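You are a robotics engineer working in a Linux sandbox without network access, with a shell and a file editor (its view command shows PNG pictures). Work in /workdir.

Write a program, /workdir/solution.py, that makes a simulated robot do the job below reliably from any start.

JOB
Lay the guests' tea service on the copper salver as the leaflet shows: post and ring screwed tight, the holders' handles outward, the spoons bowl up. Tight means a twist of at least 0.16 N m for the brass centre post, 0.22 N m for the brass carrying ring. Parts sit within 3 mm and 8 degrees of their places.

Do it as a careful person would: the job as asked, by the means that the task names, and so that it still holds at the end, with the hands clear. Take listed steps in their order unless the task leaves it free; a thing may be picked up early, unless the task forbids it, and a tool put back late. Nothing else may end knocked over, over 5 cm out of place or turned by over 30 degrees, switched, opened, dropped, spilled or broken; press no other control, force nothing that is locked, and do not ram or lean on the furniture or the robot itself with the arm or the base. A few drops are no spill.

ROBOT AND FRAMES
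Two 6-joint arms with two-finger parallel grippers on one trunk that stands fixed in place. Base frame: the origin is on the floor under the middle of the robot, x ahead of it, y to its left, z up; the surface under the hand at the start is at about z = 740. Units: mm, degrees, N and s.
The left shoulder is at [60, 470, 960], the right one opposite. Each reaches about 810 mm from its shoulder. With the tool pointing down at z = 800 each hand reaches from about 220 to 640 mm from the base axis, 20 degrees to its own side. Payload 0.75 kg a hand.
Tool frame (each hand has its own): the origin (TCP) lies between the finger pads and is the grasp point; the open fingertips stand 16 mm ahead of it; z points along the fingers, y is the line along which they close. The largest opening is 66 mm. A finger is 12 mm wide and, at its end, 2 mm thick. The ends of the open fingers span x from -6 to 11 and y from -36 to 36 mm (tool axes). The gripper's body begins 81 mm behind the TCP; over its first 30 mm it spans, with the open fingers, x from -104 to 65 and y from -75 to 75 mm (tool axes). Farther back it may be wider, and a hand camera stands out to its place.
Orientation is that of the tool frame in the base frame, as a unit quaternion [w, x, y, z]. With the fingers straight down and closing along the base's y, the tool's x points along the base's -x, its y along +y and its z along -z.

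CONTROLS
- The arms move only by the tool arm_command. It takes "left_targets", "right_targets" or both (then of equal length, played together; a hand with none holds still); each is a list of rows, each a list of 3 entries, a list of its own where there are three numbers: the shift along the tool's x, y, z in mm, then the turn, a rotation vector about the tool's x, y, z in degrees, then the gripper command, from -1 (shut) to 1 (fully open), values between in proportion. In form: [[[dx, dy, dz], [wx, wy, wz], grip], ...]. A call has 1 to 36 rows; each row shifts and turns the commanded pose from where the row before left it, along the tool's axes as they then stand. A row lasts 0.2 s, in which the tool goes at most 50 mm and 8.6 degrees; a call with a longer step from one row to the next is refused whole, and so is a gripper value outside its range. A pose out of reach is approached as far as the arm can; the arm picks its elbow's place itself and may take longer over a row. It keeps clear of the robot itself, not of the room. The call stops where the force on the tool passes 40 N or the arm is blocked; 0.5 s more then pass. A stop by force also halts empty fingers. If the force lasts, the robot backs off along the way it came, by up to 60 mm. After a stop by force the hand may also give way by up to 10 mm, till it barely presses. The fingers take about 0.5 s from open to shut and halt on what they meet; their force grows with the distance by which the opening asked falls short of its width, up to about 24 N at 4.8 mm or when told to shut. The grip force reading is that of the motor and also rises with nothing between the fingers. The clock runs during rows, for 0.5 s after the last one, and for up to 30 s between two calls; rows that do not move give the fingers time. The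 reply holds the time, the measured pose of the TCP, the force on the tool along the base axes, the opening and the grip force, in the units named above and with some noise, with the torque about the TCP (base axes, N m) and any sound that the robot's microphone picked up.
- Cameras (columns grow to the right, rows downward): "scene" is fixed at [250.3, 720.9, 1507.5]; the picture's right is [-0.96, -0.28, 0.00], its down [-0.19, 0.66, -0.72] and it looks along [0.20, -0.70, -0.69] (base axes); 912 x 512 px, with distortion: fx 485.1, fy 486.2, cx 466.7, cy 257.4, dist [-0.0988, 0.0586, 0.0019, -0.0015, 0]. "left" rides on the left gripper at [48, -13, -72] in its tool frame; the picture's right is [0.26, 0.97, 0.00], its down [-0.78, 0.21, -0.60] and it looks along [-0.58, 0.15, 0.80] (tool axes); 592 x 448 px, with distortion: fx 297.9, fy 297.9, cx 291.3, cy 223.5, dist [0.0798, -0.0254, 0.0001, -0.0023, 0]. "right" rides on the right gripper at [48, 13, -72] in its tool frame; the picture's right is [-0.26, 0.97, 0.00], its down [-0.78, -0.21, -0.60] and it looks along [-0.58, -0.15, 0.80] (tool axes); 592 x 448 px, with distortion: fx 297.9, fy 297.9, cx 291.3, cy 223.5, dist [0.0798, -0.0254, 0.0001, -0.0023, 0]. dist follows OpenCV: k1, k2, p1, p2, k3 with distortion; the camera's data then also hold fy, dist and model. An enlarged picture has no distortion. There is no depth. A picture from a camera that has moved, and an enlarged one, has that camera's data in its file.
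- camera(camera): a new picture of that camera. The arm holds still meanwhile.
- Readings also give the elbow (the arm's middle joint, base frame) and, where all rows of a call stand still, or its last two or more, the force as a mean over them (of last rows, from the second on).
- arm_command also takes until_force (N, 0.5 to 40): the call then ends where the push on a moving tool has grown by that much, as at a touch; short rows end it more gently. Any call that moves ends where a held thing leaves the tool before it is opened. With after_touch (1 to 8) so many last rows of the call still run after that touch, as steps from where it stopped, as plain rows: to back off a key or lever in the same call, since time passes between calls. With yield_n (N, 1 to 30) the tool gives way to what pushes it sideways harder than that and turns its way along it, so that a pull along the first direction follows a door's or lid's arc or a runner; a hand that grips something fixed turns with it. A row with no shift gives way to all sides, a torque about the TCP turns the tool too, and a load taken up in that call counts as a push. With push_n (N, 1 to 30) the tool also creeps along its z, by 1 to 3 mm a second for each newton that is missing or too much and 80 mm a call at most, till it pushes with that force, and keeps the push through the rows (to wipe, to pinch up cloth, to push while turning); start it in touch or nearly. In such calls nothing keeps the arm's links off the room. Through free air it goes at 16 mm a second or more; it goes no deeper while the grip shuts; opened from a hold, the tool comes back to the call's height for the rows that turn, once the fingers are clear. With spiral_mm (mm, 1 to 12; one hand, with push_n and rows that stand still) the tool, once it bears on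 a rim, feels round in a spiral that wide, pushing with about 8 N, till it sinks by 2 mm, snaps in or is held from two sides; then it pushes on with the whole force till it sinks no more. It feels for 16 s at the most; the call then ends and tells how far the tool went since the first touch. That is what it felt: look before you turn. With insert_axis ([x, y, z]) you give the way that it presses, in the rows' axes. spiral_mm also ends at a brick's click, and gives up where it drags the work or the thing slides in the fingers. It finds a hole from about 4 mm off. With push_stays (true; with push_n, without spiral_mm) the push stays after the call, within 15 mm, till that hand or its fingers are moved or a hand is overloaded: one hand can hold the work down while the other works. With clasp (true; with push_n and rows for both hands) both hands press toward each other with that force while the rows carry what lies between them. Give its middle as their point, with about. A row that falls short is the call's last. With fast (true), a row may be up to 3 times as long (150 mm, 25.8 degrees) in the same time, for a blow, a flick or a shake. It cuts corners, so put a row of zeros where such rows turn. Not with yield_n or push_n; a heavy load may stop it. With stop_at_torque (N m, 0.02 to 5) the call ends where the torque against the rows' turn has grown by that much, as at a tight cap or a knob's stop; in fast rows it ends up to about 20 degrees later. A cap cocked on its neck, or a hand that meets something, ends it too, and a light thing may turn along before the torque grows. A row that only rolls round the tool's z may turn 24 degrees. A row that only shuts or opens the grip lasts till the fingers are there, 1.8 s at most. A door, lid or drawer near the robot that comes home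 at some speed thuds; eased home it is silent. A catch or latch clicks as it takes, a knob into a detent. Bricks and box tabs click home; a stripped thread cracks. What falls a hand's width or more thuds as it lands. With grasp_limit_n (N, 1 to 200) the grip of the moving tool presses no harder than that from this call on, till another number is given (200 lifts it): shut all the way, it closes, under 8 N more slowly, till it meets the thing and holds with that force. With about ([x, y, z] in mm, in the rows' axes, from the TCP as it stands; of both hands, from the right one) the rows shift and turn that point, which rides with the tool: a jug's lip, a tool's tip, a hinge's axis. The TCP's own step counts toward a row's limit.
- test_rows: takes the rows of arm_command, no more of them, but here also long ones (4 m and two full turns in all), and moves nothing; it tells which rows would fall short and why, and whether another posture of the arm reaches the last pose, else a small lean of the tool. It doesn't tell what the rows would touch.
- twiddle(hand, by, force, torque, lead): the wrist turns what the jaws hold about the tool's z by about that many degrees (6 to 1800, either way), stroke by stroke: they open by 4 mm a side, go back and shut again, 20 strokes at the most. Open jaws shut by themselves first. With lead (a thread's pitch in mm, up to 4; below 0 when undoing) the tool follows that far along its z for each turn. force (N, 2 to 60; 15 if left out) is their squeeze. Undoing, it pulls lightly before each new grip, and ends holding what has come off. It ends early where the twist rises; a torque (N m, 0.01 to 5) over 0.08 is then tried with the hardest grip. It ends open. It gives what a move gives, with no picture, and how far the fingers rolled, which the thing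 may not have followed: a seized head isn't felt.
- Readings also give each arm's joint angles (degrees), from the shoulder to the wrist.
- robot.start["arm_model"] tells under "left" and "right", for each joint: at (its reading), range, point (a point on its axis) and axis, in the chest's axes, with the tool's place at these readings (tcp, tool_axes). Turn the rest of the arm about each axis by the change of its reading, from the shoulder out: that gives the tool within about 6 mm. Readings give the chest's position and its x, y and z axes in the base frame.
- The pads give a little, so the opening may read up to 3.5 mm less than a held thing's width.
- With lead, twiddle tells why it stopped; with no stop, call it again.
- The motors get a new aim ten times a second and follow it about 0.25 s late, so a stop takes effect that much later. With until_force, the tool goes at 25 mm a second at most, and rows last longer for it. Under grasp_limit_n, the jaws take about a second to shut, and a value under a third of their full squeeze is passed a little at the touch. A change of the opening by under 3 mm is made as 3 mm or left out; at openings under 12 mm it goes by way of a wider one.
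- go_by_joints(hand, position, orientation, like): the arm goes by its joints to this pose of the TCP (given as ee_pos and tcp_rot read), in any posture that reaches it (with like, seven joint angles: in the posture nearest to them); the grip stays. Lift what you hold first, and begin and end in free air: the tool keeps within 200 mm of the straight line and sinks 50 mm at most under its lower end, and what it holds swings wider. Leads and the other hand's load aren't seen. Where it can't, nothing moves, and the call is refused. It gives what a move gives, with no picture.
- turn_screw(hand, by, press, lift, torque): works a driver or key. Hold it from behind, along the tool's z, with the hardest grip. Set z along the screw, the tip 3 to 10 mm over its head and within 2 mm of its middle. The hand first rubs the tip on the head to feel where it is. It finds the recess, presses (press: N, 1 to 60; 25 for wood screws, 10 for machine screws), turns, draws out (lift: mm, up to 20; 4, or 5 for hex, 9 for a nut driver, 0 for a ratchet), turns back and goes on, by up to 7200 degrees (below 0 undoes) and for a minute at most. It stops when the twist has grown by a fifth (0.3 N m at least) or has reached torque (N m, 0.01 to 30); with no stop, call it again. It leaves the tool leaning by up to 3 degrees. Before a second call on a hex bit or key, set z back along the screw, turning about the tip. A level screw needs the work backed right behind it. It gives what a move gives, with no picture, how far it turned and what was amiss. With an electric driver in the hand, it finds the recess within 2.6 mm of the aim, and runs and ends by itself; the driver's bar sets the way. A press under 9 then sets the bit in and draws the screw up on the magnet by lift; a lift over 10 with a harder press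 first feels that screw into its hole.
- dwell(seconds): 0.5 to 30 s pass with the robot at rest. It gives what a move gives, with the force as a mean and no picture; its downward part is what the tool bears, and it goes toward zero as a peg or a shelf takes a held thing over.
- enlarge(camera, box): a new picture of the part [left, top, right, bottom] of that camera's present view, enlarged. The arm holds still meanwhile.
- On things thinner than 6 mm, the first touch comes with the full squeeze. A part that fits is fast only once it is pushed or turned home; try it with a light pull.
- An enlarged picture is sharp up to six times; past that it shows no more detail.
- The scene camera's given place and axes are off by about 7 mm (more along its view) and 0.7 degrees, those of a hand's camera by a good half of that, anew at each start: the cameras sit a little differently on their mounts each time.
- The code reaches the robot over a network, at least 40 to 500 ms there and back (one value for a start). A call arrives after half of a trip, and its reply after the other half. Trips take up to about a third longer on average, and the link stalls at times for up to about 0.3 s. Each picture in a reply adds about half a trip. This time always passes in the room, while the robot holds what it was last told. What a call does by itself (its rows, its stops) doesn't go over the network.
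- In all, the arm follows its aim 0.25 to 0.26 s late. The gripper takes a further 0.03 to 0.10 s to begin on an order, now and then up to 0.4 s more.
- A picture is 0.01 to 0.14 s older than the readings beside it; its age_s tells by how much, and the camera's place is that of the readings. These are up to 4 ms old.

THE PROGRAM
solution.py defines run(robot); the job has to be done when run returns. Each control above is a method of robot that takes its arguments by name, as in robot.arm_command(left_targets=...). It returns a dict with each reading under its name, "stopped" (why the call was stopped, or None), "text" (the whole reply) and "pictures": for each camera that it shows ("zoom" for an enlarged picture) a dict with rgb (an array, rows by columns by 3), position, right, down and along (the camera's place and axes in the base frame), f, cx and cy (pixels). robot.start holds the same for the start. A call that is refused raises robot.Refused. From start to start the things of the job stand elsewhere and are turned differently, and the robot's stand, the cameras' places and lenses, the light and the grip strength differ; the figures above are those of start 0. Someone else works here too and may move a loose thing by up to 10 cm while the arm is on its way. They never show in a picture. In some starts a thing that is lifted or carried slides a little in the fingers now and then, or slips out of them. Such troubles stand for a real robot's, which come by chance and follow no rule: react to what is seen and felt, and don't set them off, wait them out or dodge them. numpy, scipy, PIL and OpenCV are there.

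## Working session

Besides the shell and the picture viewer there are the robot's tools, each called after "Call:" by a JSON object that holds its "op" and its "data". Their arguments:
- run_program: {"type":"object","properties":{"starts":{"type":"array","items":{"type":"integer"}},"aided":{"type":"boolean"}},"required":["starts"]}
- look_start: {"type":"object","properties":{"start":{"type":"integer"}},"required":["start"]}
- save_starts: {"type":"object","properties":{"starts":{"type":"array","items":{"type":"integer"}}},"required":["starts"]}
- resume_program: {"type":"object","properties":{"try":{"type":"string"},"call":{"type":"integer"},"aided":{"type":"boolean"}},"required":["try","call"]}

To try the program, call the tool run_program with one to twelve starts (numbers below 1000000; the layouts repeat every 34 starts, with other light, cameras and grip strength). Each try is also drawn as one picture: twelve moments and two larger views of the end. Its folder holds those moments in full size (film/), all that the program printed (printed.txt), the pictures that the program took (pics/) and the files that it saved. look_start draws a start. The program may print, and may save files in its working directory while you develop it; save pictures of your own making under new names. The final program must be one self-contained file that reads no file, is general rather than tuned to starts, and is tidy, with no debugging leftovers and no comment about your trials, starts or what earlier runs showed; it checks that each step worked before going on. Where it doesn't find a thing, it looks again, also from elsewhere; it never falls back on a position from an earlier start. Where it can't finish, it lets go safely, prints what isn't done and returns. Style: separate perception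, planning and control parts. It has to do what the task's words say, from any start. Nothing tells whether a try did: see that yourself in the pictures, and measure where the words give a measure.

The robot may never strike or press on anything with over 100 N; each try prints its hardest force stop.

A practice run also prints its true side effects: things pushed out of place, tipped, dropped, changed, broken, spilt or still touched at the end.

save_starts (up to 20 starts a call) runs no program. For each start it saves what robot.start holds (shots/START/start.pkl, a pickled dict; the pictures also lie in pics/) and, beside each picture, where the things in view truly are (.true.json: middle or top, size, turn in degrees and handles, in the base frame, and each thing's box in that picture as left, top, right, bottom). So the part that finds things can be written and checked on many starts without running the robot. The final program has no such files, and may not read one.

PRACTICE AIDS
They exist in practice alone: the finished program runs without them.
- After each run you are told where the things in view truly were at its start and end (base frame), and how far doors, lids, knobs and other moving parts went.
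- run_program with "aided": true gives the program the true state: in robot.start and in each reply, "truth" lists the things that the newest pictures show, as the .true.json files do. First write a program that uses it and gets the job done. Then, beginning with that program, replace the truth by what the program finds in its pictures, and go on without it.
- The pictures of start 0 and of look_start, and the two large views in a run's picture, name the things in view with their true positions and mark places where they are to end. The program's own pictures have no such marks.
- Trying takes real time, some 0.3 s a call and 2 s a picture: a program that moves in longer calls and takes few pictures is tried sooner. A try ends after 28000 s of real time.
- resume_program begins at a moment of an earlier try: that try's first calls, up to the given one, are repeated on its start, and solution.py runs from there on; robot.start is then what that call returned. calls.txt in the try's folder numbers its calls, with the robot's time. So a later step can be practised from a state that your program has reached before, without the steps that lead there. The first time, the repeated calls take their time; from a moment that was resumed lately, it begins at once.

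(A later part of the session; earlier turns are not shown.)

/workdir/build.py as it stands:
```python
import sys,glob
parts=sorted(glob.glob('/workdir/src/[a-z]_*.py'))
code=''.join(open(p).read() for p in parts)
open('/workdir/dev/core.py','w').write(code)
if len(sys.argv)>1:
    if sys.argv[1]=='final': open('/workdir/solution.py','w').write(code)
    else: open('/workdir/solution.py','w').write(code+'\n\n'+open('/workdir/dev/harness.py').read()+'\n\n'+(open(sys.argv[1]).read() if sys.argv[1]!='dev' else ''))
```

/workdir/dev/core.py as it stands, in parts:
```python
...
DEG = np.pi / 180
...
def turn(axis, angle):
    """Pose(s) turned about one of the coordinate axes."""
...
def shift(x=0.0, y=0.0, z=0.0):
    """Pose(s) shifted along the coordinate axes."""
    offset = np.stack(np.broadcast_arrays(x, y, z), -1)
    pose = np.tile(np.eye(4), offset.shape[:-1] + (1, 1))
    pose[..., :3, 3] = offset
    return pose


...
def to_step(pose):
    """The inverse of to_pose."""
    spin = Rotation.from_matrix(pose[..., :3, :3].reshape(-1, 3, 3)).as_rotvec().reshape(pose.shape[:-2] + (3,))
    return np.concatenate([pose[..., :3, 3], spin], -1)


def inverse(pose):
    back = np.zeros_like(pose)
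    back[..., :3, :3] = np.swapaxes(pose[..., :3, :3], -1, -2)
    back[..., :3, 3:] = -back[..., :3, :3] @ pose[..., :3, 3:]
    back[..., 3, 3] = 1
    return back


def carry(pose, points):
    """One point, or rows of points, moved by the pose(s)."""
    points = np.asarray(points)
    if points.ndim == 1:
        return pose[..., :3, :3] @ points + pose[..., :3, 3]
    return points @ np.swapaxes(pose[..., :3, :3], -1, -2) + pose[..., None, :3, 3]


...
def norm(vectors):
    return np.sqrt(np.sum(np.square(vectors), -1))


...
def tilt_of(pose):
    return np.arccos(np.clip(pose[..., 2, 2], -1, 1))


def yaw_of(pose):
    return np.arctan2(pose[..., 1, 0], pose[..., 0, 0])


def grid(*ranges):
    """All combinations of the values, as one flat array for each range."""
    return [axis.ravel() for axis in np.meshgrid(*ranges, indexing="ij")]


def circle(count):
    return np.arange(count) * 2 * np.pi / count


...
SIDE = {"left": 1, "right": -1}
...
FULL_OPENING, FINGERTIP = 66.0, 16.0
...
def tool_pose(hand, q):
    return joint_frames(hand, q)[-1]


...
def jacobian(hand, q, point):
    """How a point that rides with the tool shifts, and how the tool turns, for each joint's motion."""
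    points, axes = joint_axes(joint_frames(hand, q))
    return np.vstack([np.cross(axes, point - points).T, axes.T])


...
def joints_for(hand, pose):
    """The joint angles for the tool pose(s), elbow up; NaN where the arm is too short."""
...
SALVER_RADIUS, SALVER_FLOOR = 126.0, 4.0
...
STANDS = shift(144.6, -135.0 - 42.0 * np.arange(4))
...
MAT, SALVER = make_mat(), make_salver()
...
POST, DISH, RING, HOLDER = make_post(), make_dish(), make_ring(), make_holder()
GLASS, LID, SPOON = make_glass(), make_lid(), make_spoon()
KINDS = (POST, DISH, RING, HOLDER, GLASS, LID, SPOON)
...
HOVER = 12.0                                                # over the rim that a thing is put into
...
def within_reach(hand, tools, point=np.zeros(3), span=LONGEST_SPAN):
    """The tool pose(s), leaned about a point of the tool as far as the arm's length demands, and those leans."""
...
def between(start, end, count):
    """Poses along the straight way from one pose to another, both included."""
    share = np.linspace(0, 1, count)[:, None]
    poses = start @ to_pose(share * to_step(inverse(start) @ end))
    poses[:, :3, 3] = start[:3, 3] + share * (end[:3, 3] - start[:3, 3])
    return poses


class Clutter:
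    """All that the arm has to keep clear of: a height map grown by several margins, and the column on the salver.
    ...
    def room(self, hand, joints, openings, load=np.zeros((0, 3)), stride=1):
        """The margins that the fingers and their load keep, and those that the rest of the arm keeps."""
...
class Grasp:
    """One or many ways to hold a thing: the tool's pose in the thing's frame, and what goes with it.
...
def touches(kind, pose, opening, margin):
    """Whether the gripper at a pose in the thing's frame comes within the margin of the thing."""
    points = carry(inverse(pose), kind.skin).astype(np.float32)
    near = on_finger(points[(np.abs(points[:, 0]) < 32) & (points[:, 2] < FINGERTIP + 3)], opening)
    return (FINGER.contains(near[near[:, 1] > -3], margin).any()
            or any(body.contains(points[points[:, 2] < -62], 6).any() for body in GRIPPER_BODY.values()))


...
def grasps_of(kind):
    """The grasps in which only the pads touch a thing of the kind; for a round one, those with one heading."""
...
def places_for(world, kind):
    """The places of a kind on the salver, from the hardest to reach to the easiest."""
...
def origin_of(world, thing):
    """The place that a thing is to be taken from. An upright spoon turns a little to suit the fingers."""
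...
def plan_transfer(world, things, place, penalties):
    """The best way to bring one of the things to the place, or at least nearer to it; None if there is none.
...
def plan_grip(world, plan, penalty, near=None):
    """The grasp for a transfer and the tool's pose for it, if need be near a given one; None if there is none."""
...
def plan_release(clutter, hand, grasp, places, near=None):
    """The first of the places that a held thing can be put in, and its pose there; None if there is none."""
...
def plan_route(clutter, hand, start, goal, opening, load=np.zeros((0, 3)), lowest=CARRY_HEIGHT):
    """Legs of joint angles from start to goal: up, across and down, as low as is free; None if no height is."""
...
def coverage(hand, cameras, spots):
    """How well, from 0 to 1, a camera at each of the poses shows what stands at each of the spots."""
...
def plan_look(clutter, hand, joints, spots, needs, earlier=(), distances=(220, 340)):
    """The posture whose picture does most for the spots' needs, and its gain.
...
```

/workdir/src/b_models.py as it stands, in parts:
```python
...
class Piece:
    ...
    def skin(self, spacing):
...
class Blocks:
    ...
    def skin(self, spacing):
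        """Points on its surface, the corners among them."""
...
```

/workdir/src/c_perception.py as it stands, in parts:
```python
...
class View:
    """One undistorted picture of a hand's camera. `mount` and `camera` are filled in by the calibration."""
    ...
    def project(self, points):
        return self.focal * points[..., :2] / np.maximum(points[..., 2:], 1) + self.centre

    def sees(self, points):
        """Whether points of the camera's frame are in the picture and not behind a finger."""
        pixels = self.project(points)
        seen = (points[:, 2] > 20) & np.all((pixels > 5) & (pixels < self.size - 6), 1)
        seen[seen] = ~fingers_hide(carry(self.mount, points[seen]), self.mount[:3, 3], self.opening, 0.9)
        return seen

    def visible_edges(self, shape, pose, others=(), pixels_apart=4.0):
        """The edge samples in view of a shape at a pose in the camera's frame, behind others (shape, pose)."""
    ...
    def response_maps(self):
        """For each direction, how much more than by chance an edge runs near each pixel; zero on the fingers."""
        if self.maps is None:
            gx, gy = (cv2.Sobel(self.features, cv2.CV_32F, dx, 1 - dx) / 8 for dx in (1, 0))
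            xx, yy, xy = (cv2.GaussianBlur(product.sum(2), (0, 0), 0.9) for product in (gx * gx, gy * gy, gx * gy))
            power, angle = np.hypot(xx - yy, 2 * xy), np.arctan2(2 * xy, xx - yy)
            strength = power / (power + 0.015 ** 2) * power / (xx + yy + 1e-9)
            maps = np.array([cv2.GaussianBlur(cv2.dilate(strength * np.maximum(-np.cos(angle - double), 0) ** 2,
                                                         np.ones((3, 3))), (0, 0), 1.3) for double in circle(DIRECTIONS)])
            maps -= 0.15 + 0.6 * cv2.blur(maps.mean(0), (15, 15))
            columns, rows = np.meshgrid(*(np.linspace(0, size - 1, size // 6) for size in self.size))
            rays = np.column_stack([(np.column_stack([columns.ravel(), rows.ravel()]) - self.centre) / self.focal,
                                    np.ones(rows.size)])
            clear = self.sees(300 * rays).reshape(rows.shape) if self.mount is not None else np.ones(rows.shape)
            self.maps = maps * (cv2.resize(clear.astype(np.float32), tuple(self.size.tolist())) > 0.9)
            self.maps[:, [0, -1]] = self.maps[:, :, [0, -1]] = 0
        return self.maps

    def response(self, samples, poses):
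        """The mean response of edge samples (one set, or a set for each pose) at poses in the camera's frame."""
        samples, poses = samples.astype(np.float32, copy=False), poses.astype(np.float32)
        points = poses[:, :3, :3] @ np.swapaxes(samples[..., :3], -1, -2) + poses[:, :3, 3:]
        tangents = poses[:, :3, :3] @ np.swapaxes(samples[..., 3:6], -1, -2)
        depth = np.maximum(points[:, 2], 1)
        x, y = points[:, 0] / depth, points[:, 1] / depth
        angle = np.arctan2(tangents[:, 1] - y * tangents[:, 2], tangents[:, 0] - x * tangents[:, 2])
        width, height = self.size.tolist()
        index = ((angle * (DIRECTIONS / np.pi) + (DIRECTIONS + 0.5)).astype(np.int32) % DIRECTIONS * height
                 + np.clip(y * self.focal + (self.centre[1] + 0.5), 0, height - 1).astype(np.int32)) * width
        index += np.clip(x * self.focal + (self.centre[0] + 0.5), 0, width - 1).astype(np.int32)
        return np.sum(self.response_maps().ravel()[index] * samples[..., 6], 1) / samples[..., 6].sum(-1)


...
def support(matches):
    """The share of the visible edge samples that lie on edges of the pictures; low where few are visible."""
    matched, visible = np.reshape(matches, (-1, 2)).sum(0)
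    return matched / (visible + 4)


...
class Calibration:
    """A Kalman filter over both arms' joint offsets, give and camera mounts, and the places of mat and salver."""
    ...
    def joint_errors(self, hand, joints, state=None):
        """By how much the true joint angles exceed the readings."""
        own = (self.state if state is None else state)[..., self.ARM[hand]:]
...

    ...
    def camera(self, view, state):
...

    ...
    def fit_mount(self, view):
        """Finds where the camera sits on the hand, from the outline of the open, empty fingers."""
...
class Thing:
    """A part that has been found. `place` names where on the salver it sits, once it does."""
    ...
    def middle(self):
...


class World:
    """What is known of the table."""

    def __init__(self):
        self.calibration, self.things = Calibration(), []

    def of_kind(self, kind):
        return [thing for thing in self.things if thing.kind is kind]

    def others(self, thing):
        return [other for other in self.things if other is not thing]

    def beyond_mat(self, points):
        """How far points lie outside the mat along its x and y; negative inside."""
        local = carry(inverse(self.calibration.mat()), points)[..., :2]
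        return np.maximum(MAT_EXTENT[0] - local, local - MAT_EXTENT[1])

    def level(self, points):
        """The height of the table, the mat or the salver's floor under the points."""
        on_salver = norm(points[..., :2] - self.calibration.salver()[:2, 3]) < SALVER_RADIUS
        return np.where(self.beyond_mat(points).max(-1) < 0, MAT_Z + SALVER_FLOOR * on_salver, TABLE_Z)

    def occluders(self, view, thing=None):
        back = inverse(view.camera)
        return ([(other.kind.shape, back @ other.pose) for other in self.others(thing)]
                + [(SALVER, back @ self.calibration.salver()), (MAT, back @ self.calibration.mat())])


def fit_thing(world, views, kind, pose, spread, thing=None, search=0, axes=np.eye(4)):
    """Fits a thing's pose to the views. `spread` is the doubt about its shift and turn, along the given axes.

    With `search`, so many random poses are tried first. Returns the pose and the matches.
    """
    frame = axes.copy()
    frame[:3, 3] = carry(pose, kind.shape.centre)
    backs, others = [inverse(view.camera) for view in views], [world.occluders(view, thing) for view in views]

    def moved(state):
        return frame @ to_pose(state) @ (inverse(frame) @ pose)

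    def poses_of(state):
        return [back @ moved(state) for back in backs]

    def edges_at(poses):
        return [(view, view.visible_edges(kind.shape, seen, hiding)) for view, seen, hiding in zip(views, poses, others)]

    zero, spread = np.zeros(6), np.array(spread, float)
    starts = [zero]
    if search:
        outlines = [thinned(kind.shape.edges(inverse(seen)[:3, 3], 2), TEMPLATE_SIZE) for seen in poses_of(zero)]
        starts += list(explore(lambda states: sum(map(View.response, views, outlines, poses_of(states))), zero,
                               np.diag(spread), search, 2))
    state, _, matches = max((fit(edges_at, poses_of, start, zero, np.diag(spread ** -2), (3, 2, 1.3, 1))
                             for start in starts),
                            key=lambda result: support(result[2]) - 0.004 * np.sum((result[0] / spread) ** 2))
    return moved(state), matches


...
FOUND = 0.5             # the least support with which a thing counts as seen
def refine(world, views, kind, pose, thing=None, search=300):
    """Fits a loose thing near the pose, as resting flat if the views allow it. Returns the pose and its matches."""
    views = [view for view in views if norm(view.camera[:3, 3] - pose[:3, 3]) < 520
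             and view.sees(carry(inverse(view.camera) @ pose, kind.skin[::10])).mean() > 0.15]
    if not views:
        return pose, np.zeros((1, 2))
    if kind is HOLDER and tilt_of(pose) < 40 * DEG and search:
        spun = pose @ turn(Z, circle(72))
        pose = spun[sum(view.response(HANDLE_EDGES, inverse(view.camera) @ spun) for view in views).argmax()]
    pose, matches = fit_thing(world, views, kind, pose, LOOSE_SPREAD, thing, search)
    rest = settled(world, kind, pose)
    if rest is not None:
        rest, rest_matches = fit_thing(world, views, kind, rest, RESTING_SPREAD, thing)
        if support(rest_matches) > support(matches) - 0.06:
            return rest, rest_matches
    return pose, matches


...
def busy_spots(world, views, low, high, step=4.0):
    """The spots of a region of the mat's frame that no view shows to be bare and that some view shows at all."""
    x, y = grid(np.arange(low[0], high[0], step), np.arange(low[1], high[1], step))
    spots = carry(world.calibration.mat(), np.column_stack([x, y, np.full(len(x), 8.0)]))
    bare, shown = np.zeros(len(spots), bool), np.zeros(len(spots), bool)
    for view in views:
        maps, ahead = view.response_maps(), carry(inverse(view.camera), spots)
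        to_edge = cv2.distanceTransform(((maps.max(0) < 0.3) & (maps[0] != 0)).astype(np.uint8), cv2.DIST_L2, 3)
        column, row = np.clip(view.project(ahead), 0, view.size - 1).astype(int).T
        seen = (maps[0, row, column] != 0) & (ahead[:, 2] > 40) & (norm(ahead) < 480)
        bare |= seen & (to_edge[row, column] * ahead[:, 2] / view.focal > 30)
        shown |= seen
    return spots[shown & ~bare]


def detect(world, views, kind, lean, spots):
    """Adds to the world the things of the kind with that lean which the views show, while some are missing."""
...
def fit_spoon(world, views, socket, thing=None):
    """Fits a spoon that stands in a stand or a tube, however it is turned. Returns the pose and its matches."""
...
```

```bash
cd /workdir; python3 - <<'E'
p='src/c_perception.py'; s=open(p).read()
def rep(a,b):
    global s
    assert s.count(a)==1,(s.count(a),a); s=s.replace(a,b)
rep("""            self.maps = maps * (cv2.resize(clear.astype(np.float32), tuple(self.size.tolist())) > 0.9)
            self.maps[:, [0, -1]] = self.maps[:, :, [0, -1]] = 0
""","""            self.maps = (100 * maps * (cv2.resize(clear.astype(np.float32), tuple(self.size.tolist())) > 0.9)).astype(np.int8)
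            self.maps[:, [0, -1]] = self.maps[:, :, [0, -1]] = 0
""")
rep('''"""For each direction, how much more than by chance an edge runs near each pixel; zero on the fingers."""''','''"""For each direction, by how many per cent an edge near each pixel beats chance; zero on the fingers."""''')
rep("samples[..., 6], 1) / samples[..., 6].sum(-1)","samples[..., 6], 1) / (100 * samples[..., 6].sum(-1))")
rep("""        to_edge = cv2.distanceTransform(((maps.max(0) < 0.3) & (maps[0] != 0)).astype(np.uint8), cv2.DIST_L2, 3)
""","""        to_edge = cv2.distanceTransform(((maps.max(0) < 30) & maps.any(0)).astype(np.uint8), cv2.DIST_L2, 3)
""")
rep("seen = (maps[0, row, column] != 0) &","seen = maps[:, row, column].any(0) &")
rep('''    """What is known of the table."""

    def __init__(self):
        self.calibration, self.things = Calibration(), []
''','''    """What is known of the table, and the views that show it as it now is. A thing in a hand isn't among its things."""

    def __init__(self):
        self.calibration, self.things, self.views = Calibration(), [], []

    def locate(self, view, held=None):
        """Finds the view's camera. What was measured against the mat or the salver follows their better estimates."""
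        mat, salver = self.calibration.mat(), self.calibration.salver()
        seen = self.calibration.locate(view, self.things, held)
        with_mat, with_salver = self.calibration.mat() @ inverse(mat), self.calibration.salver() @ inverse(salver)
        for thing in self.things:
            thing.pose = (with_mat if thing.place is None else with_salver) @ thing.pose
        for earlier in self.views:
            earlier.camera = with_mat @ earlier.camera
        return seen
''')
rep('''    views = [view for view in views if norm(view.camera[:3, 3] - pose[:3, 3]) < 520
             and view.sees(carry(inverse(view.camera) @ pose, kind.skin[::10])).mean() > 0.15]
''','''    merits = {view: view.sees(carry(inverse(view.camera) @ pose, kind.skin[::10])).mean()
              * (1 - norm(view.camera[:3, 3] - pose[:3, 3]) / 600) for view in views}
    views = sorted((view for view in views if merits[view] > max(0.08, 0.5 * max(merits.values()))), key=merits.get)[-3:]
''')
s+='''

HELD_SPREAD = (2.5, 0.8, 2, 3 * DEG, 5 * DEG, 5 * DEG)


def fit_held(world, view, kind, in_hand):
    """Fits the pose in the tool's frame of a thing between the fingers. Returns it and its matches."""
    for looseness, search in ((1, 300), (4, 6000)):
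        pose, matches = fit_thing(world, [view], kind, view.tool @ in_hand, looseness * np.array(HELD_SPREAD),
                                  search=search, frame=view.tool)
        if support(matches) > FOUND:
            break
    return inverse(view.tool) @ pose, matches
'''
rep('''def fit_thing(world, views, kind, pose, spread, thing=None, search=0, axes=np.eye(4)):
    """Fits a thing's pose to the views. `spread` is the doubt about its shift and turn, along the given axes.

    With `search`, so many random poses are tried first. Returns the pose and the matches.
    """
    frame = axes.copy()
    frame[:3, 3] = carry(pose, kind.shape.centre)
''','''def fit_thing(world, views, kind, pose, spread, thing=None, search=0, frame=None):
    """Fits a thing's pose to the views. `spread` is the doubt about its shift and turn in a frame, or about its middle.

    With `search`, so many random poses are tried first. Returns the pose and the matches.
    """
    frame = shift(*carry(pose, kind.shape.centre)) if frame is None else frame
''')
open(p,'w').write(s)
E
cat > src/e_control.py <<'E'


# ======================================================================================================================
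# Control
# ======================================================================================================================

ROW_TIME, MOST_ROWS = 0.2, 36
BRISK, STEADY, SLOW = 190.0, 70.0, 22.0     # speeds of the tool in mm/s; a turn counts by the arc at TURN_RADIUS
TURN_RADIUS = 330.0
TCP = np.zeros(3)


class Setback(Exception):
    """A step has not gone as planned."""


class Arm:
    """One arm, whose soft joints come to rest anywhere in a band about their aim.

    The aim therefore leads each joint by the edge of that band in its direction of travel. Both edges are learned as
    the arm moves. `reading` and `aim` are in the motors' terms, `joints` and `tool` in those of the room.
    """

    SAG = np.array([0, 1.2, 0.4, 0, 0.2, 0]) * DEG
    PLAY = np.array([0.15, 0.8, 0.45, 0.35, 0.4, 0.35]) * DEG
    STIR = 0.025 * DEG          # the least change of a joint that is asked for, or that counts as a motion
    JERK = 0.35 * DEG           # the wrist's joints can't make smaller steps than this

    def __init__(self, robot, hand, calibration):
        self.robot, self.hand, self.calibration = robot, hand, calibration
        self.leads, self.trim, self.opening = np.array([-self.SAG - self.PLAY, -self.SAG + self.PLAY]), np.eye(4), FULL_OPENING
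        self.headings, self.aim = np.zeros(6, int), None
        self.note(robot.start)

    def note(self, reply):
        """Takes the readings of a reply. The joint angles are coarse, so the tool's pose is used to refine them."""
        self.readings = {key[len(self.hand) + 1:]: value for key, value in reply.items() if key.startswith(self.hand)}
        self.gap, self.stopped = self.readings["finger_gap"], reply["stopped"]
        coarse = np.array(self.readings["joint angles"])[[0, 1, 3, 4, 5, 6]] * DEG * self.signs()
        tool = tool_pose(self.hand, coarse)
        spin = Rotation.from_quat(np.roll(self.readings["tcp_rot"], -1)) * Rotation.from_matrix(tool[:3, :3]).inv()
        weights = 1 / np.r_[np.full(3, 0.12), np.full(3, 0.06 * DEG), np.full(6, 0.03 * DEG)]
        rates = np.vstack([jacobian(self.hand, coarse, tool[:3, 3]), np.eye(6)]) * weights[:, None]
        errors = np.r_[self.readings["ee_pos"] - tool[:3, 3], spin.as_rotvec(), np.zeros(6)] * weights
        self.reading = coarse + np.linalg.lstsq(rates, errors, rcond=None)[0]

    def signs(self):
        return np.where([True, False, False, True, False, True], -SIDE[self.hand], 1)

    @property
    def joints(self):
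        return self.reading + self.calibration.joint_errors(self.hand, self.reading)

    @property
    def tool(self):
        return self.trim @ tool_pose(self.hand, self.joints)

    def picture(self):
        picture = self.robot.enlarge(camera=self.hand, box=[0, 0, 592, 448])["pictures"]["zoom"]
        return View(self.hand, picture, self.reading, self.gap)

    def agree_with(self, view):
        """Takes the view's word for where the tool is, as long as the arm stays near."""
        self.trim = view.tool @ inverse(tool_pose(self.hand, self.joints))

    def anchor(self):
        """Makes the aim known again, by an absolute move to where the arm stands."""
        aim = self.reading + self.leads.mean(0)
        pose = tool_pose(self.hand, aim)
        self.note(self.robot.go_by_joints(
            hand=self.hand, position=pose[:3, 3].tolist(), like=self.readings["joint angles"],
            orientation=np.roll(Rotation.from_matrix(pose[:3, :3]).as_quat(), 1).tolist()))
        self.aim = aim

    def send(self, aims, **options):
        """Commands the joint angles, a row for each."""
        if self.aim is None:
            self.anchor()
        for first in range(0, len(aims), MOST_ROWS):
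            part = np.vstack([self.aim, aims[first:first + MOST_ROWS]])
            poses = tool_pose(self.hand, part)
            rows = [[step[:3].tolist(), (step[3:] / DEG).tolist(), float(2 * self.opening / FULL_OPENING - 1)]
                    for step in to_step(inverse(poses[:-1]) @ poses[1:])]
            self.note(self.robot.arm_command(**{f"{self.hand}_targets": rows}, **options))
            self.aim = None if self.stopped else part[-1]
            if self.stopped:
                raise Setback(f"the {self.hand} arm was stopped: {self.stopped}")

    def follow(self, way, speed, free=True):
        """Moves along a way of joint angles, easing in and out. In free air the leads are learned from the result."""
        way = np.vstack([self.joints, way])
        tools = tool_pose(self.hand, way)
        steps = to_step(inverse(tools[:-1]) @ tools[1:])
        travel = np.r_[0, np.cumsum(np.maximum(norm(steps[:, :3]), TURN_RADIUS * norm(steps[:, 3:] * [1, 1, 0.8])))]
        count = int(np.ceil(travel[-1] / (speed * ROW_TIME))) + (2 if speed > SLOW else 0)
        pace = np.minimum(np.minimum(np.arange(count), np.arange(count)[::-1]) + 1, 3 if speed > SLOW else 1)
        way = np.column_stack([np.interp(travel[-1] * np.cumsum(pace) / pace.sum(), travel, joint) for joint in way.T])
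        start, aims = self.reading, []
        aim, reached = start + self.leads.mean(0) if self.aim is None else self.aim, start
        asked = np.zeros(6, bool)
        for goal in way - self.calibration.joint_errors(self.hand, way - self.joints + start):
            moving = np.abs(goal - reached) > self.STIR
            self.headings = np.where(moving, goal > reached, self.headings)
            reached, asked = np.where(moving, goal, reached), asked | moving
            aim = np.where(moving, goal + self.leads[self.headings, np.arange(6)], aim)
            aims.append(aim)
        self.send(aims + aims[-1:])
        if free:
            self.learn(start, asked)

    def learn(self, start, asked):
        """Moves the edge of the band to where each joint has come to rest, and the other edge partly along."""
        edge, travelled = (self.headings, np.arange(6)), np.abs(self.reading - start)
        surprise = np.where(asked, self.aim - self.reading - self.leads[edge], 0)
        self.leads += surprise * np.clip(travelled / (10 * DEG), 0.2, 0.7)
        self.leads[edge] = np.where(asked, self.aim - self.reading, self.leads[edge])

    def way_along(self, tools, point=TCP, stiffness=JERK):
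        """Joint angles that take a point of the tool along with the poses.

        A joint of the wrist that would move less than `stiffness` stays, and the arm makes up for it.
        """
        tools = inverse(self.trim) @ tools
        way = np.unwrap(np.vstack([self.joints, joints_for(self.hand, within_reach(self.hand, tools, point)[0])]), axis=0)[1:]
        if not np.isfinite(way).all():
            raise Setback(f"the {self.hand} arm can't reach")
        still = 3 + np.flatnonzero(np.abs(way - self.joints).max(0)[3:] < stiffness)
        way[:, still] = self.joints[still]
        for joints, goal in zip(way, carry(tools, point)):
            for _ in range(2):
                at = carry(tool_pose(self.hand, joints), point)
                joints[:3] += np.linalg.solve(jacobian(self.hand, joints, at)[:3, :3], goal - at)
        return way

    def slide(self, tool, speed=STEADY, point=TCP, stiffness=JERK, free=True):
        """Moves straight to a pose of the tool."""
        count = int(norm(tool[:3, 3] - self.tool[:3, 3]) / 4) + 3
        self.follow(self.way_along(between(self.tool, tool, count)[1:], point, stiffness), speed, free)

    def settle(self, tool, point=TCP, tolerance=0.5):
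        """Creeps up to a pose, till a point of the tool is within the tolerance sideways. Returns what is left."""
        for attempt in range(7):
            error = norm((carry(tool, point) - carry(self.tool, point)) * [1, 1, 0.4])
            if error < tolerance or attempt == 6:
                return error
            self.slide(tool, SLOW, point, (1.5 + attempt) * self.JERK)

    def relax(self):
        """Stops pressing on whatever the hand touches."""
        self.send([self.reading + self.leads.mean(0)] * 2)

    def set_opening(self, opening, **options):
        self.opening = opening
        self.send([self.reading + self.leads.mean(0) if self.aim is None else self.aim] * 3, **options)
E
cat > src/f_job.py <<'E'


# ======================================================================================================================
# The job
# ======================================================================================================================

SEARCH_AREA = np.array([[-200.0, -445.0], [262.0, 485.0]])      # in the mat's frame


def pointing_down(hand, x, y, z):
    return joints_for(hand, shift(x, y, z) @ turn(Y, np.pi))


class Job:
    """One arm works at a time, while the other waits aside. `held` is the working hand's thing and its pose in it."""

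    def __init__(self, robot):
        self.world = World()
        self.arms = {hand: Arm(robot, hand, self.world.calibration) for hand in SIDE}
        self.arm, self.held, self.unseen, self.penalties = None, None, 890.0, {}

    # Moving and looking

    def clutter(self, without=None):
        return Clutter(self.world, without, self.unseen)

    def go(self, joints):
        """Takes the working arm, with what it holds, over everything to the joint angles."""
        arm = self.arm
        load = carry(self.held[1], self.held[0].kind.skin) if self.held else np.zeros((0, 3))
        legs = plan_route(self.clutter(), arm.hand, arm.joints, joints, arm.gap, load)
        if legs is None:
            raise Setback(f"the {arm.hand} arm finds no free way")
        arm.trim = np.eye(4)
        for leg in legs:
            if np.ptp(leg, axis=0).max() > 0.3 * DEG:
                arm.follow(leg, BRISK)

    def park(self):
        self.arm.opening = FULL_OPENING
        self.go(pointing_down(self.arm.hand, 300, 600 * SIDE[self.arm.hand], 1060))

    def use(self, hand):
        if self.arm is not self.arms[hand]:
            self.park()
            self.arm = self.arms[hand]

    def look(self):
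        view = self.arm.picture()
        view.located = self.world.locate(view, self.held and (self.held[0].kind, self.held[1]))
        self.arm.agree_with(view)
        return view

    def find_salver(self):
        """Calibrates each hand's camera on its fingers, and its arm on the salver."""
        self.arm = self.arms["right"]
        for hand, lanes in (("left", (170, 280, 60, 220)), ("right", (-60, 30, -150, -10))):
            self.use(hand)
            mounted, views = False, 0
            for i, lane in enumerate(2 * lanes):
                self.go(pointing_down(hand, 260 + 50 * (i // 4), lane, 1010))
                view = self.arm.picture()
                mounted = mounted or self.world.calibration.fit_mount(view)
                if mounted and self.world.locate(view):
                    self.world.views.append(view)
                    views += 1
                if views == 2:
                    break
            else:
                raise Setback("the salver isn't to be seen")
            self.scan(*SEARCH_AREA, [hand])

    def scan(self, low, high, hands, distances=(220, 340)):
        """Takes views of a region of the mat's frame, till they show each spot about twice."""
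        for hand in hands:
            for _ in range(8):
                x, y = grid(np.arange(low[0], high[0], 20), np.arange(low[1], high[1], 20))
                spots = carry(self.world.calibration.mat(), np.column_stack([x, y, 0 * x]))
                needs = 1.4 - sum(coverage(view.hand, view.camera, spots) for view in self.world.views) + 0 * x
                needs = np.clip(needs, 0, 1) * (spots[:, 1] * SIDE[hand] > 30 * SIDE[hand] - 20) * (spots[:, 0] > 180)
                needs *= np.where(self.world.beyond_mat(spots).max(1) < 30, 1, 0.5)
                if needs.sum() < 0.03 * len(spots):
                    break
                joints, gain = plan_look(self.clutter(), hand, self.arms[hand].joints, spots, needs, self.world.views, distances)
                if gain < 0.015 * len(spots):
                    break
                self.use(hand)
                self.go(joints)
                self.world.views.append(self.look())

    def recognise(self, low, high):
        world = self.world
        for socket in world.calibration.mat() @ STANDS:
            if all(norm(spoon.pose[:2, 3] - socket[:2, 3]) > 12 for spoon in world.of_kind(SPOON)):
                pose, matches = fit_spoon(world, world.views, socket)
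                if support(matches) > FOUND:
                    world.things.append(Thing(SPOON, pose))
        spots = busy_spots(world, world.views, low, high)
        spots = spots[norm(spots[:, :2] - world.calibration.salver()[:2, 3]) > SALVER_RADIUS + 8]
        for kind, lean in ((HOLDER, 0), (DISH, 0), (LID, 0), (GLASS, 0), (POST, 0), (RING, 0), (RING, 99), (GLASS, 86)):
            detect(world, world.views, kind, lean, spots)

    # Handling

    def sight(self, thing):
        """Looks at a thing from where the hand stands, and corrects its pose. Returns whether it is there."""
        view = self.look()
        if thing.kind is SPOON and tilt_of(thing.pose) < 20 * DEG:
            pose, matches = fit_spoon(self.world, [view], shift(*thing.pose[:3, 3]), thing)
        else:
            pose, matches = refine(self.world, [view], thing.kind, thing.pose, thing)
        if support(matches) > FOUND:
            thing.pose = pose
        return support(matches) > FOUND

    def reach(self, tool):
        return joints_for(self.arm.hand, within_reach(self.arm.hand, tool)[0])

    def take(self, plan):
        """Picks up the plan's thing and returns the grasp."""
        self.use(plan.hand)
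        arm, thing, tool = self.arm, plan.thing, None
        penalty = self.penalties.get((thing, plan.hand), 0)
        for _ in range(4):
            grip = plan_grip(self.world, plan, penalty, tool)
            if grip is None:
                raise Setback(f"no grip on the {thing.kind.name}")
            index, tool = grip
            grasp = grasps_of(thing.kind)[index]
            start = tool @ shift(z=-grasp.back)
            offset = to_step(inverse(arm.tool) @ start)
            if norm(offset[:3]) < 10 and norm(offset[3:]) < 12 * DEG and _:
                break
            arm.opening = max(grasp.opening, 40)
            self.go(self.reach(start))
            if not self.sight(thing):
                raise Setback(f"the {thing.kind.name} isn't where it was")
        arm.opening = grasp.opening
        arm.slide(start)
        arm.slide(tool @ shift(z=-22))
        arm.settle(tool @ shift(z=-22), tolerance=0.8)
        arm.slide(tool, SLOW)
        arm.settle(tool, tolerance=1.0)
        arm.set_opening(0)
        in_hand = inverse(arm.tool) @ tool @ inverse(grasp.pose)
        in_hand[1, 3] -= carry(inverse(arm.tool), tool[:3, 3])[1]
        depth = origin_of(self.world, thing).depth
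        self.world.things.remove(thing)
        self.world.views.clear()
        thing.place, self.held = None, (thing, in_hand)
        self.check_grip(grasp)
        arm.slide(shift(z=depth + HOVER) @ arm.tool)
        return grasp

    def check_grip(self, grasp):
        if not grasp.width - 4.5 < self.arm.gap < grasp.width + 3:
            raise Setback(f"the {self.held[0].kind.name} isn't between the fingers")

    def measure_held(self, grasp):
        """Looks how the thing sits in the hand, and returns the grasp as it is."""
        self.check_grip(grasp)
        thing, in_hand = self.held
        in_hand, matches = fit_held(self.world, self.look(), thing.kind, in_hand)
        if support(matches) > FOUND:
            self.held = thing, in_hand
        return Grasp(inverse(self.held[1]), grasp.width, grasp.opening, grasp.back, grasp.cost)

    def bring(self, grasp, places):
        """Carries the held thing to hover over the first of the places that it can go in; returns it and the pose."""
        arm, tool = self.arm, None
        for _ in range(5):
            grasp = self.measure_held(grasp)
            release = plan_release(self.clutter(), arm.hand, grasp, places(), tool)
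            if release is None:
                raise Setback(f"no way to put the {self.held[0].kind.name} down")
            place, pose = release
            tool = pose @ grasp.pose
            hover, foot = shift(z=place.depth + HOVER) @ tool, self.held[1][:3, 3]
            offset = to_step(inverse(arm.tool) @ within_reach(arm.hand, hover, foot)[0])
            if norm(offset[:3]) < 4 and norm(offset[3:]) < 3 * DEG:
                break
            if norm(offset[:3]) < 15 and norm(offset[3:]) < 15 * DEG:
                arm.slide(hover, point=foot)
            else:
                self.go(self.reach(hover))
        return place, pose, grasp

    def lower(self, place, tool):
        """Lowers the held thing into its place. Returns by how much it stays too high."""
        arm, foot = self.arm, self.held[1][:3, 3]
        over = shift(z=place.depth + 4) @ tool
        arm.slide(over, SLOW, foot)
        arm.settle(over, foot, 0.4)
        entered = shift(z=max(place.depth - 5, -4)) @ tool
        arm.slide(entered, SLOW, foot, 2 * DEG, free=False)
        arm.slide(shift(z=-4) @ tool, SLOW, foot, 2 * DEG, free=False)
        return (carry(arm.tool, foot) - carry(tool, foot))[2]

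    def let_go(self, grasp):
        arm, (thing, in_hand) = self.arm, self.held
        arm.relax()
        thing.pose, self.held = arm.tool @ in_hand, None
        self.world.things.append(thing)
        arm.set_opening(grasp.opening)
        arm.slide(arm.tool @ shift(z=-grasp.back))
        return thing
E
cat > dev/harness.py <<'E'
# ---------------------------------------------------------------- dev harness
import sys, pickle, time, io, traceback, os
np.set_printoptions(suppress=True, linewidth=220, precision=2)
class _P(pickle.Pickler):
    def persistent_id(s, o):
        if isinstance(o, Kind): return 'kind:' + o.name
        if isinstance(o, Tap): return 'robot'
class _U(pickle.Unpickler):
    def persistent_load(s, i): return s.robot if i == 'robot' else {k.name: k for k in KINDS}[i[5:]]
    def find_class(s, m, n): return globals()[n] if n in ('Job','World','Arm','Thing','Calibration','View','Grasp','Place','Transfer') else super().find_class(m, n)
def dump(o, f):
    for c in (Job, World, Arm, Thing, Calibration, View, Grasp, Place, Transfer):
        c.__module__ = 'devmod'; setattr(sys.modules.setdefault('devmod', type(sys)('devmod')), c.__name__, c)
    with open(f, 'wb') as h: _P(h).dump(o)
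def load(f, robot=None):
    u = _U(open(f, 'rb')); u.robot = robot; return u.load()
class Tap:
    def __init__(s, robot): s.robot, s.start, s.Refused, s.n, s.last, s.t, s.verbose = robot, robot.start, robot.Refused, 0, robot.start, 0, False
    def __getattr__(s, name):
        def call(**k):
            s.n += 1
            r = getattr(s.robot, name)(**k)
            if 'time_s' in r: s.last, s.t = r, r['time_s']
            if r.get('pictures'): s.pic = list(r['pictures'].values())[0]
            if r.get('stopped') or 'sound' in r or 'heard' in r.get('text', '') or s.verbose: log('  !', name, r.get('stopped'), [l for l in r['text'].split('\n') if not l.startswith(('left', 'right', 'chest', 'time'))])
            return r
        return call
TAP = None
def log(*a): print(f'[{TAP.n} {TAP.t:.0f}s {time.process_time():.0f}c]' if TAP else '', *a, flush=True)
def pstr(p): return f'{p[:3,3].round(1)} t{tilt_of(p)/DEG:.1f} y{yaw_of(p)/DEG:.0f}'
def sstr(p): return to_step(p) / [1, 1, 1, DEG, DEG, DEG]
def wrap_fn(owner, name, after=None, before=None):
    f = getattr(owner, name) if owner else globals()[name]
    def g(*a, **k):
        if before: before(*a, **k)
        r = f(*a, **k)
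        if after: after(r, *a, **k)
        return r
    setattr(owner, name, g) if owner else globals().__setitem__(name, g)
def overlay(view, rgb, items, k=1.5):
    im = cv2.resize(np.ascontiguousarray(rgb[..., ::-1]), None, fx=k, fy=k, interpolation=cv2.INTER_CUBIC); b = inverse(view.camera)
    for shape, pose, col in items:
        s = view.visible_edges(shape, b @ pose, [(a, b @ c) for a, c, _ in items if c is not pose], 6 / k)
        for p in view.project(carry(b @ pose, s[:, :3])): cv2.circle(im, tuple((((p + .5) * k - .5) * 16).astype(int).tolist()), 11, col, -1, cv2.LINE_AA, 4)
    return im
def world_items(w): return [(SALVER, w.calibration.salver(), (255, 0, 255)), (MAT, w.calibration.mat(), (255, 0, 255))] + [(t.kind.shape, t.pose, (0, 255, 0)) for t in w.things]
def checkpoint(job, extra=None):
    v, job.world.views = job.world.views, []
    dump((job, extra), f'state_{TAP.n}.pkl'); job.world.views = v; log('checkpoint', TAP.n)
def trace():
    def pic(v, arm):
        v.call = TAP.n; cv2.imwrite(f'look_{TAP.n}.png', TAP.pic['rgb'][..., ::-1])
    wrap_fn(Arm, 'picture', pic)
    def loc(r, w, v, held=None):
        log(' locate', v.hand, r, 'mat', w.calibration.state[32:] / [1, 1, DEG, 1, 1, DEG], 'trim', sstr(inverse(tool_pose(v.hand, v.joints + w.calibration.joint_errors(v.hand, v.joints))) @ v.tool), 'tool', v.tool[:3, 3].round())
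    def loc0(w, v, held=None):
        dump((w.calibration, w.things, held, v.hand, v.joints, v.opening, v.focal, v.centre), f'look_{v.call}.pkl')
    wrap_fn(World, 'locate', loc, loc0)
    wrap_fn(None, 'refine', lambda r, w, vs, kind, pose, *a, **k: log('  refine', kind.name, pstr(r[0]), 'moved', (r[0][:3, 3] - pose[:3, 3]).round(1), 'sup', round(support(r[1]), 2), r[1].round().tolist()))
    wrap_fn(None, 'fit_spoon', lambda r, *a, **k: log('  spoon', pstr(r[0]), 'sup', round(support(r[1]), 2), r[1].round().tolist()))
    wrap_fn(None, 'fit_held', lambda r, w, v, kind, ih: log('  held', kind.name, 'change', sstr(r[0] @ inverse(ih)), 'foot', r[0][:3, 3], pstr(v.tool @ r[0]), 'sup', round(support(r[1]), 2), r[1].round().tolist(), 'gap', v.opening))
    def sl(r, arm, tool, speed=STEADY, point=TCP, *a, **k):
        log('   slide', speed, 'err', carry(arm.tool, point) - carry(tool, point), sstr(inverse(tool) @ arm.tool)[3:], 'F', arm.readings['wrist_force'], 'lead', (arm.aim - arm.reading) / DEG)
    wrap_fn(Arm, 'slide', sl)
    wrap_fn(Arm, 'set_opening', lambda r, arm, o, **k: log('   grip', o, 'gap', arm.gap, arm.readings['grasp_force']))
    wrap_fn(None, 'plan_transfer', lambda r, *a: log('plan', r and (r.thing.kind.name, pstr(r.thing.pose), r.hand, round(r.cost, 1), r.via and r.via.pose[:3, 3])))
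    wrap_fn(None, 'plan_grip', lambda r, w, p, *a: log(' grip', r and (r[0], 'w', grasps_of(p.thing.kind)[r[0]].width, r[1][:3, 3], r[1][:3, 2])))
    wrap_fn(None, 'plan_release', lambda r, c, h, g, *a: log(' release', r and (r[0].name, pstr(r[1]), (r[1] @ g.pose)[:3, 2])))
def run(robot):
    global TAP
    sys.stdout = open('out.txt', 'w'); TAP = Tap(robot); trace()
    try: main(TAP)
    except Exception: traceback.print_exc(file=sys.stdout)
    log('end')
E
cat > dev/x1.py <<'E'
def main(robot):
    job=Job(robot); job.find_salver(); job.recognise(*SEARCH_AREA); w=job.world
    for t in w.things: log(t.kind.name,pstr(t.pose))
    for v in w.views: cv2.imwrite(f'ov_{v.call}.jpg',overlay(v,cv2.imread(f'look_{v.call}.png')[...,::-1],world_items(w),1.2))
    job.unseen=0; checkpoint(job)
    while True:
        place=places_for(w,POST)[0]
        plan=plan_transfer(w,w.of_kind(POST),place,{})
        g=job.take(plan)
        pl,pose,g=job.bring(g,lambda:[plan.via] if plan.via else places_for(w,POST))
        checkpoint(job,(pl,pose,g))
        log('short',job.lower(pl,pose@g.pose))
        if not plan.via: break
        t=job.let_go(g); job.sight(t)
    job.measure_held(g); checkpoint(job,(pl,pose,g))
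E
python3 build.py dev/x1.py; cat dev/o1.txt | tail -3
```

```text
    kind = things[0].kind
           ~~~~~~^^^
IndexError: list index out of range
```

Call:
{"op": "run_program", "data": {"starts": [2]}}

```text
start 2: the program ran to its end; ended at 190 s after 98 calls; force stops 0; side effects: service post is still touched; picture: runs/009_start2/film.png
truly, at the start (base frame, mm): copper service salver middle [385.0, 120.0, 774.0], turned -90.0 degrees; copper sugar dish middle [253.0, -77.0, 769.0], turned -4.0 degrees; copper glass holder middle [266.0, 327.0, 774.0], turned 90.0 degrees; blue-rimmed tea glass middle [226.0, 560.0, 765.0], turned -168.0 degrees; copper glass lid middle [246.0, -224.0, 770.0], turned -69.0 degrees; guest spoon middle [527.0, -15.0, 804.0], turned -90.0 degrees; copper glass holder middle [352.0, 327.0, 774.0], turned 90.0 degrees; blue-rimmed tea glass middle [352.0, 435.0, 795.0], turned -90.0 degrees; copper glass lid middle [356.0, -266.0, 761.0], turned 2.0 degrees; guest spoon middle [527.0, -57.0, 804.0], turned -90.0 degrees; copper glass holder middle [438.0, 327.0, 774.0], turned 90.0 degrees; blue-rimmed tea glass middle [438.0, 435.0, 795.0], turned -90.0 degrees; copper glass lid middle [347.0, -193.0, 770.0], turned -88.0 degrees; guest spoon middle [527.0, -99.0, 804.0], turned -90.0 degrees; copper glass holder middle [524.0, 327.0, 774.0], turned 90.0 degrees; blue-rimmed tea glass middle [524.0, 435.0, 795.0], turned -90.0 degrees
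truly, at the end (base frame, mm): copper service salver middle [385.0, 121.0, 774.0], turned -90.0 degrees; copper sugar dish middle [253.0, -77.0, 769.0], turned -4.0 degrees; copper glass holder middle [266.0, 327.0, 774.0], turned 90.0 degrees; blue-rimmed tea glass middle [226.0, 560.0, 765.0], turned -168.0 degrees; copper glass lid middle [246.0, -224.0, 770.0], turned -69.0 degrees; guest spoon middle [527.0, -15.0, 804.0], turned -90.0 degrees; copper glass holder middle [352.0, 327.0, 774.0], turned 90.0 degrees; blue-rimmed tea glass middle [352.0, 435.0, 795.0], turned -90.0 degrees; copper glass lid middle [356.0, -266.0, 761.0], turned 2.0 degrees; guest spoon middle [527.0, -57.0, 804.0], turned -90.0 degrees; copper glass holder middle [438.0, 327.0, 774.0], turned 90.0 degrees; blue-rimmed tea glass middle [438.0, 435.0, 795.0], turned -90.0 degrees; copper glass lid middle [347.0, -193.0, 770.0], turned -88.0 degrees; guest spoon middle [527.0, -99.0, 804.0], turned -90.0 degrees; copper glass holder middle [524.0, 327.0, 774.0], turned 90.0 degrees; blue-rimmed tea glass middle [524.0, 435.0, 795.0], turned -90.0 degrees
```

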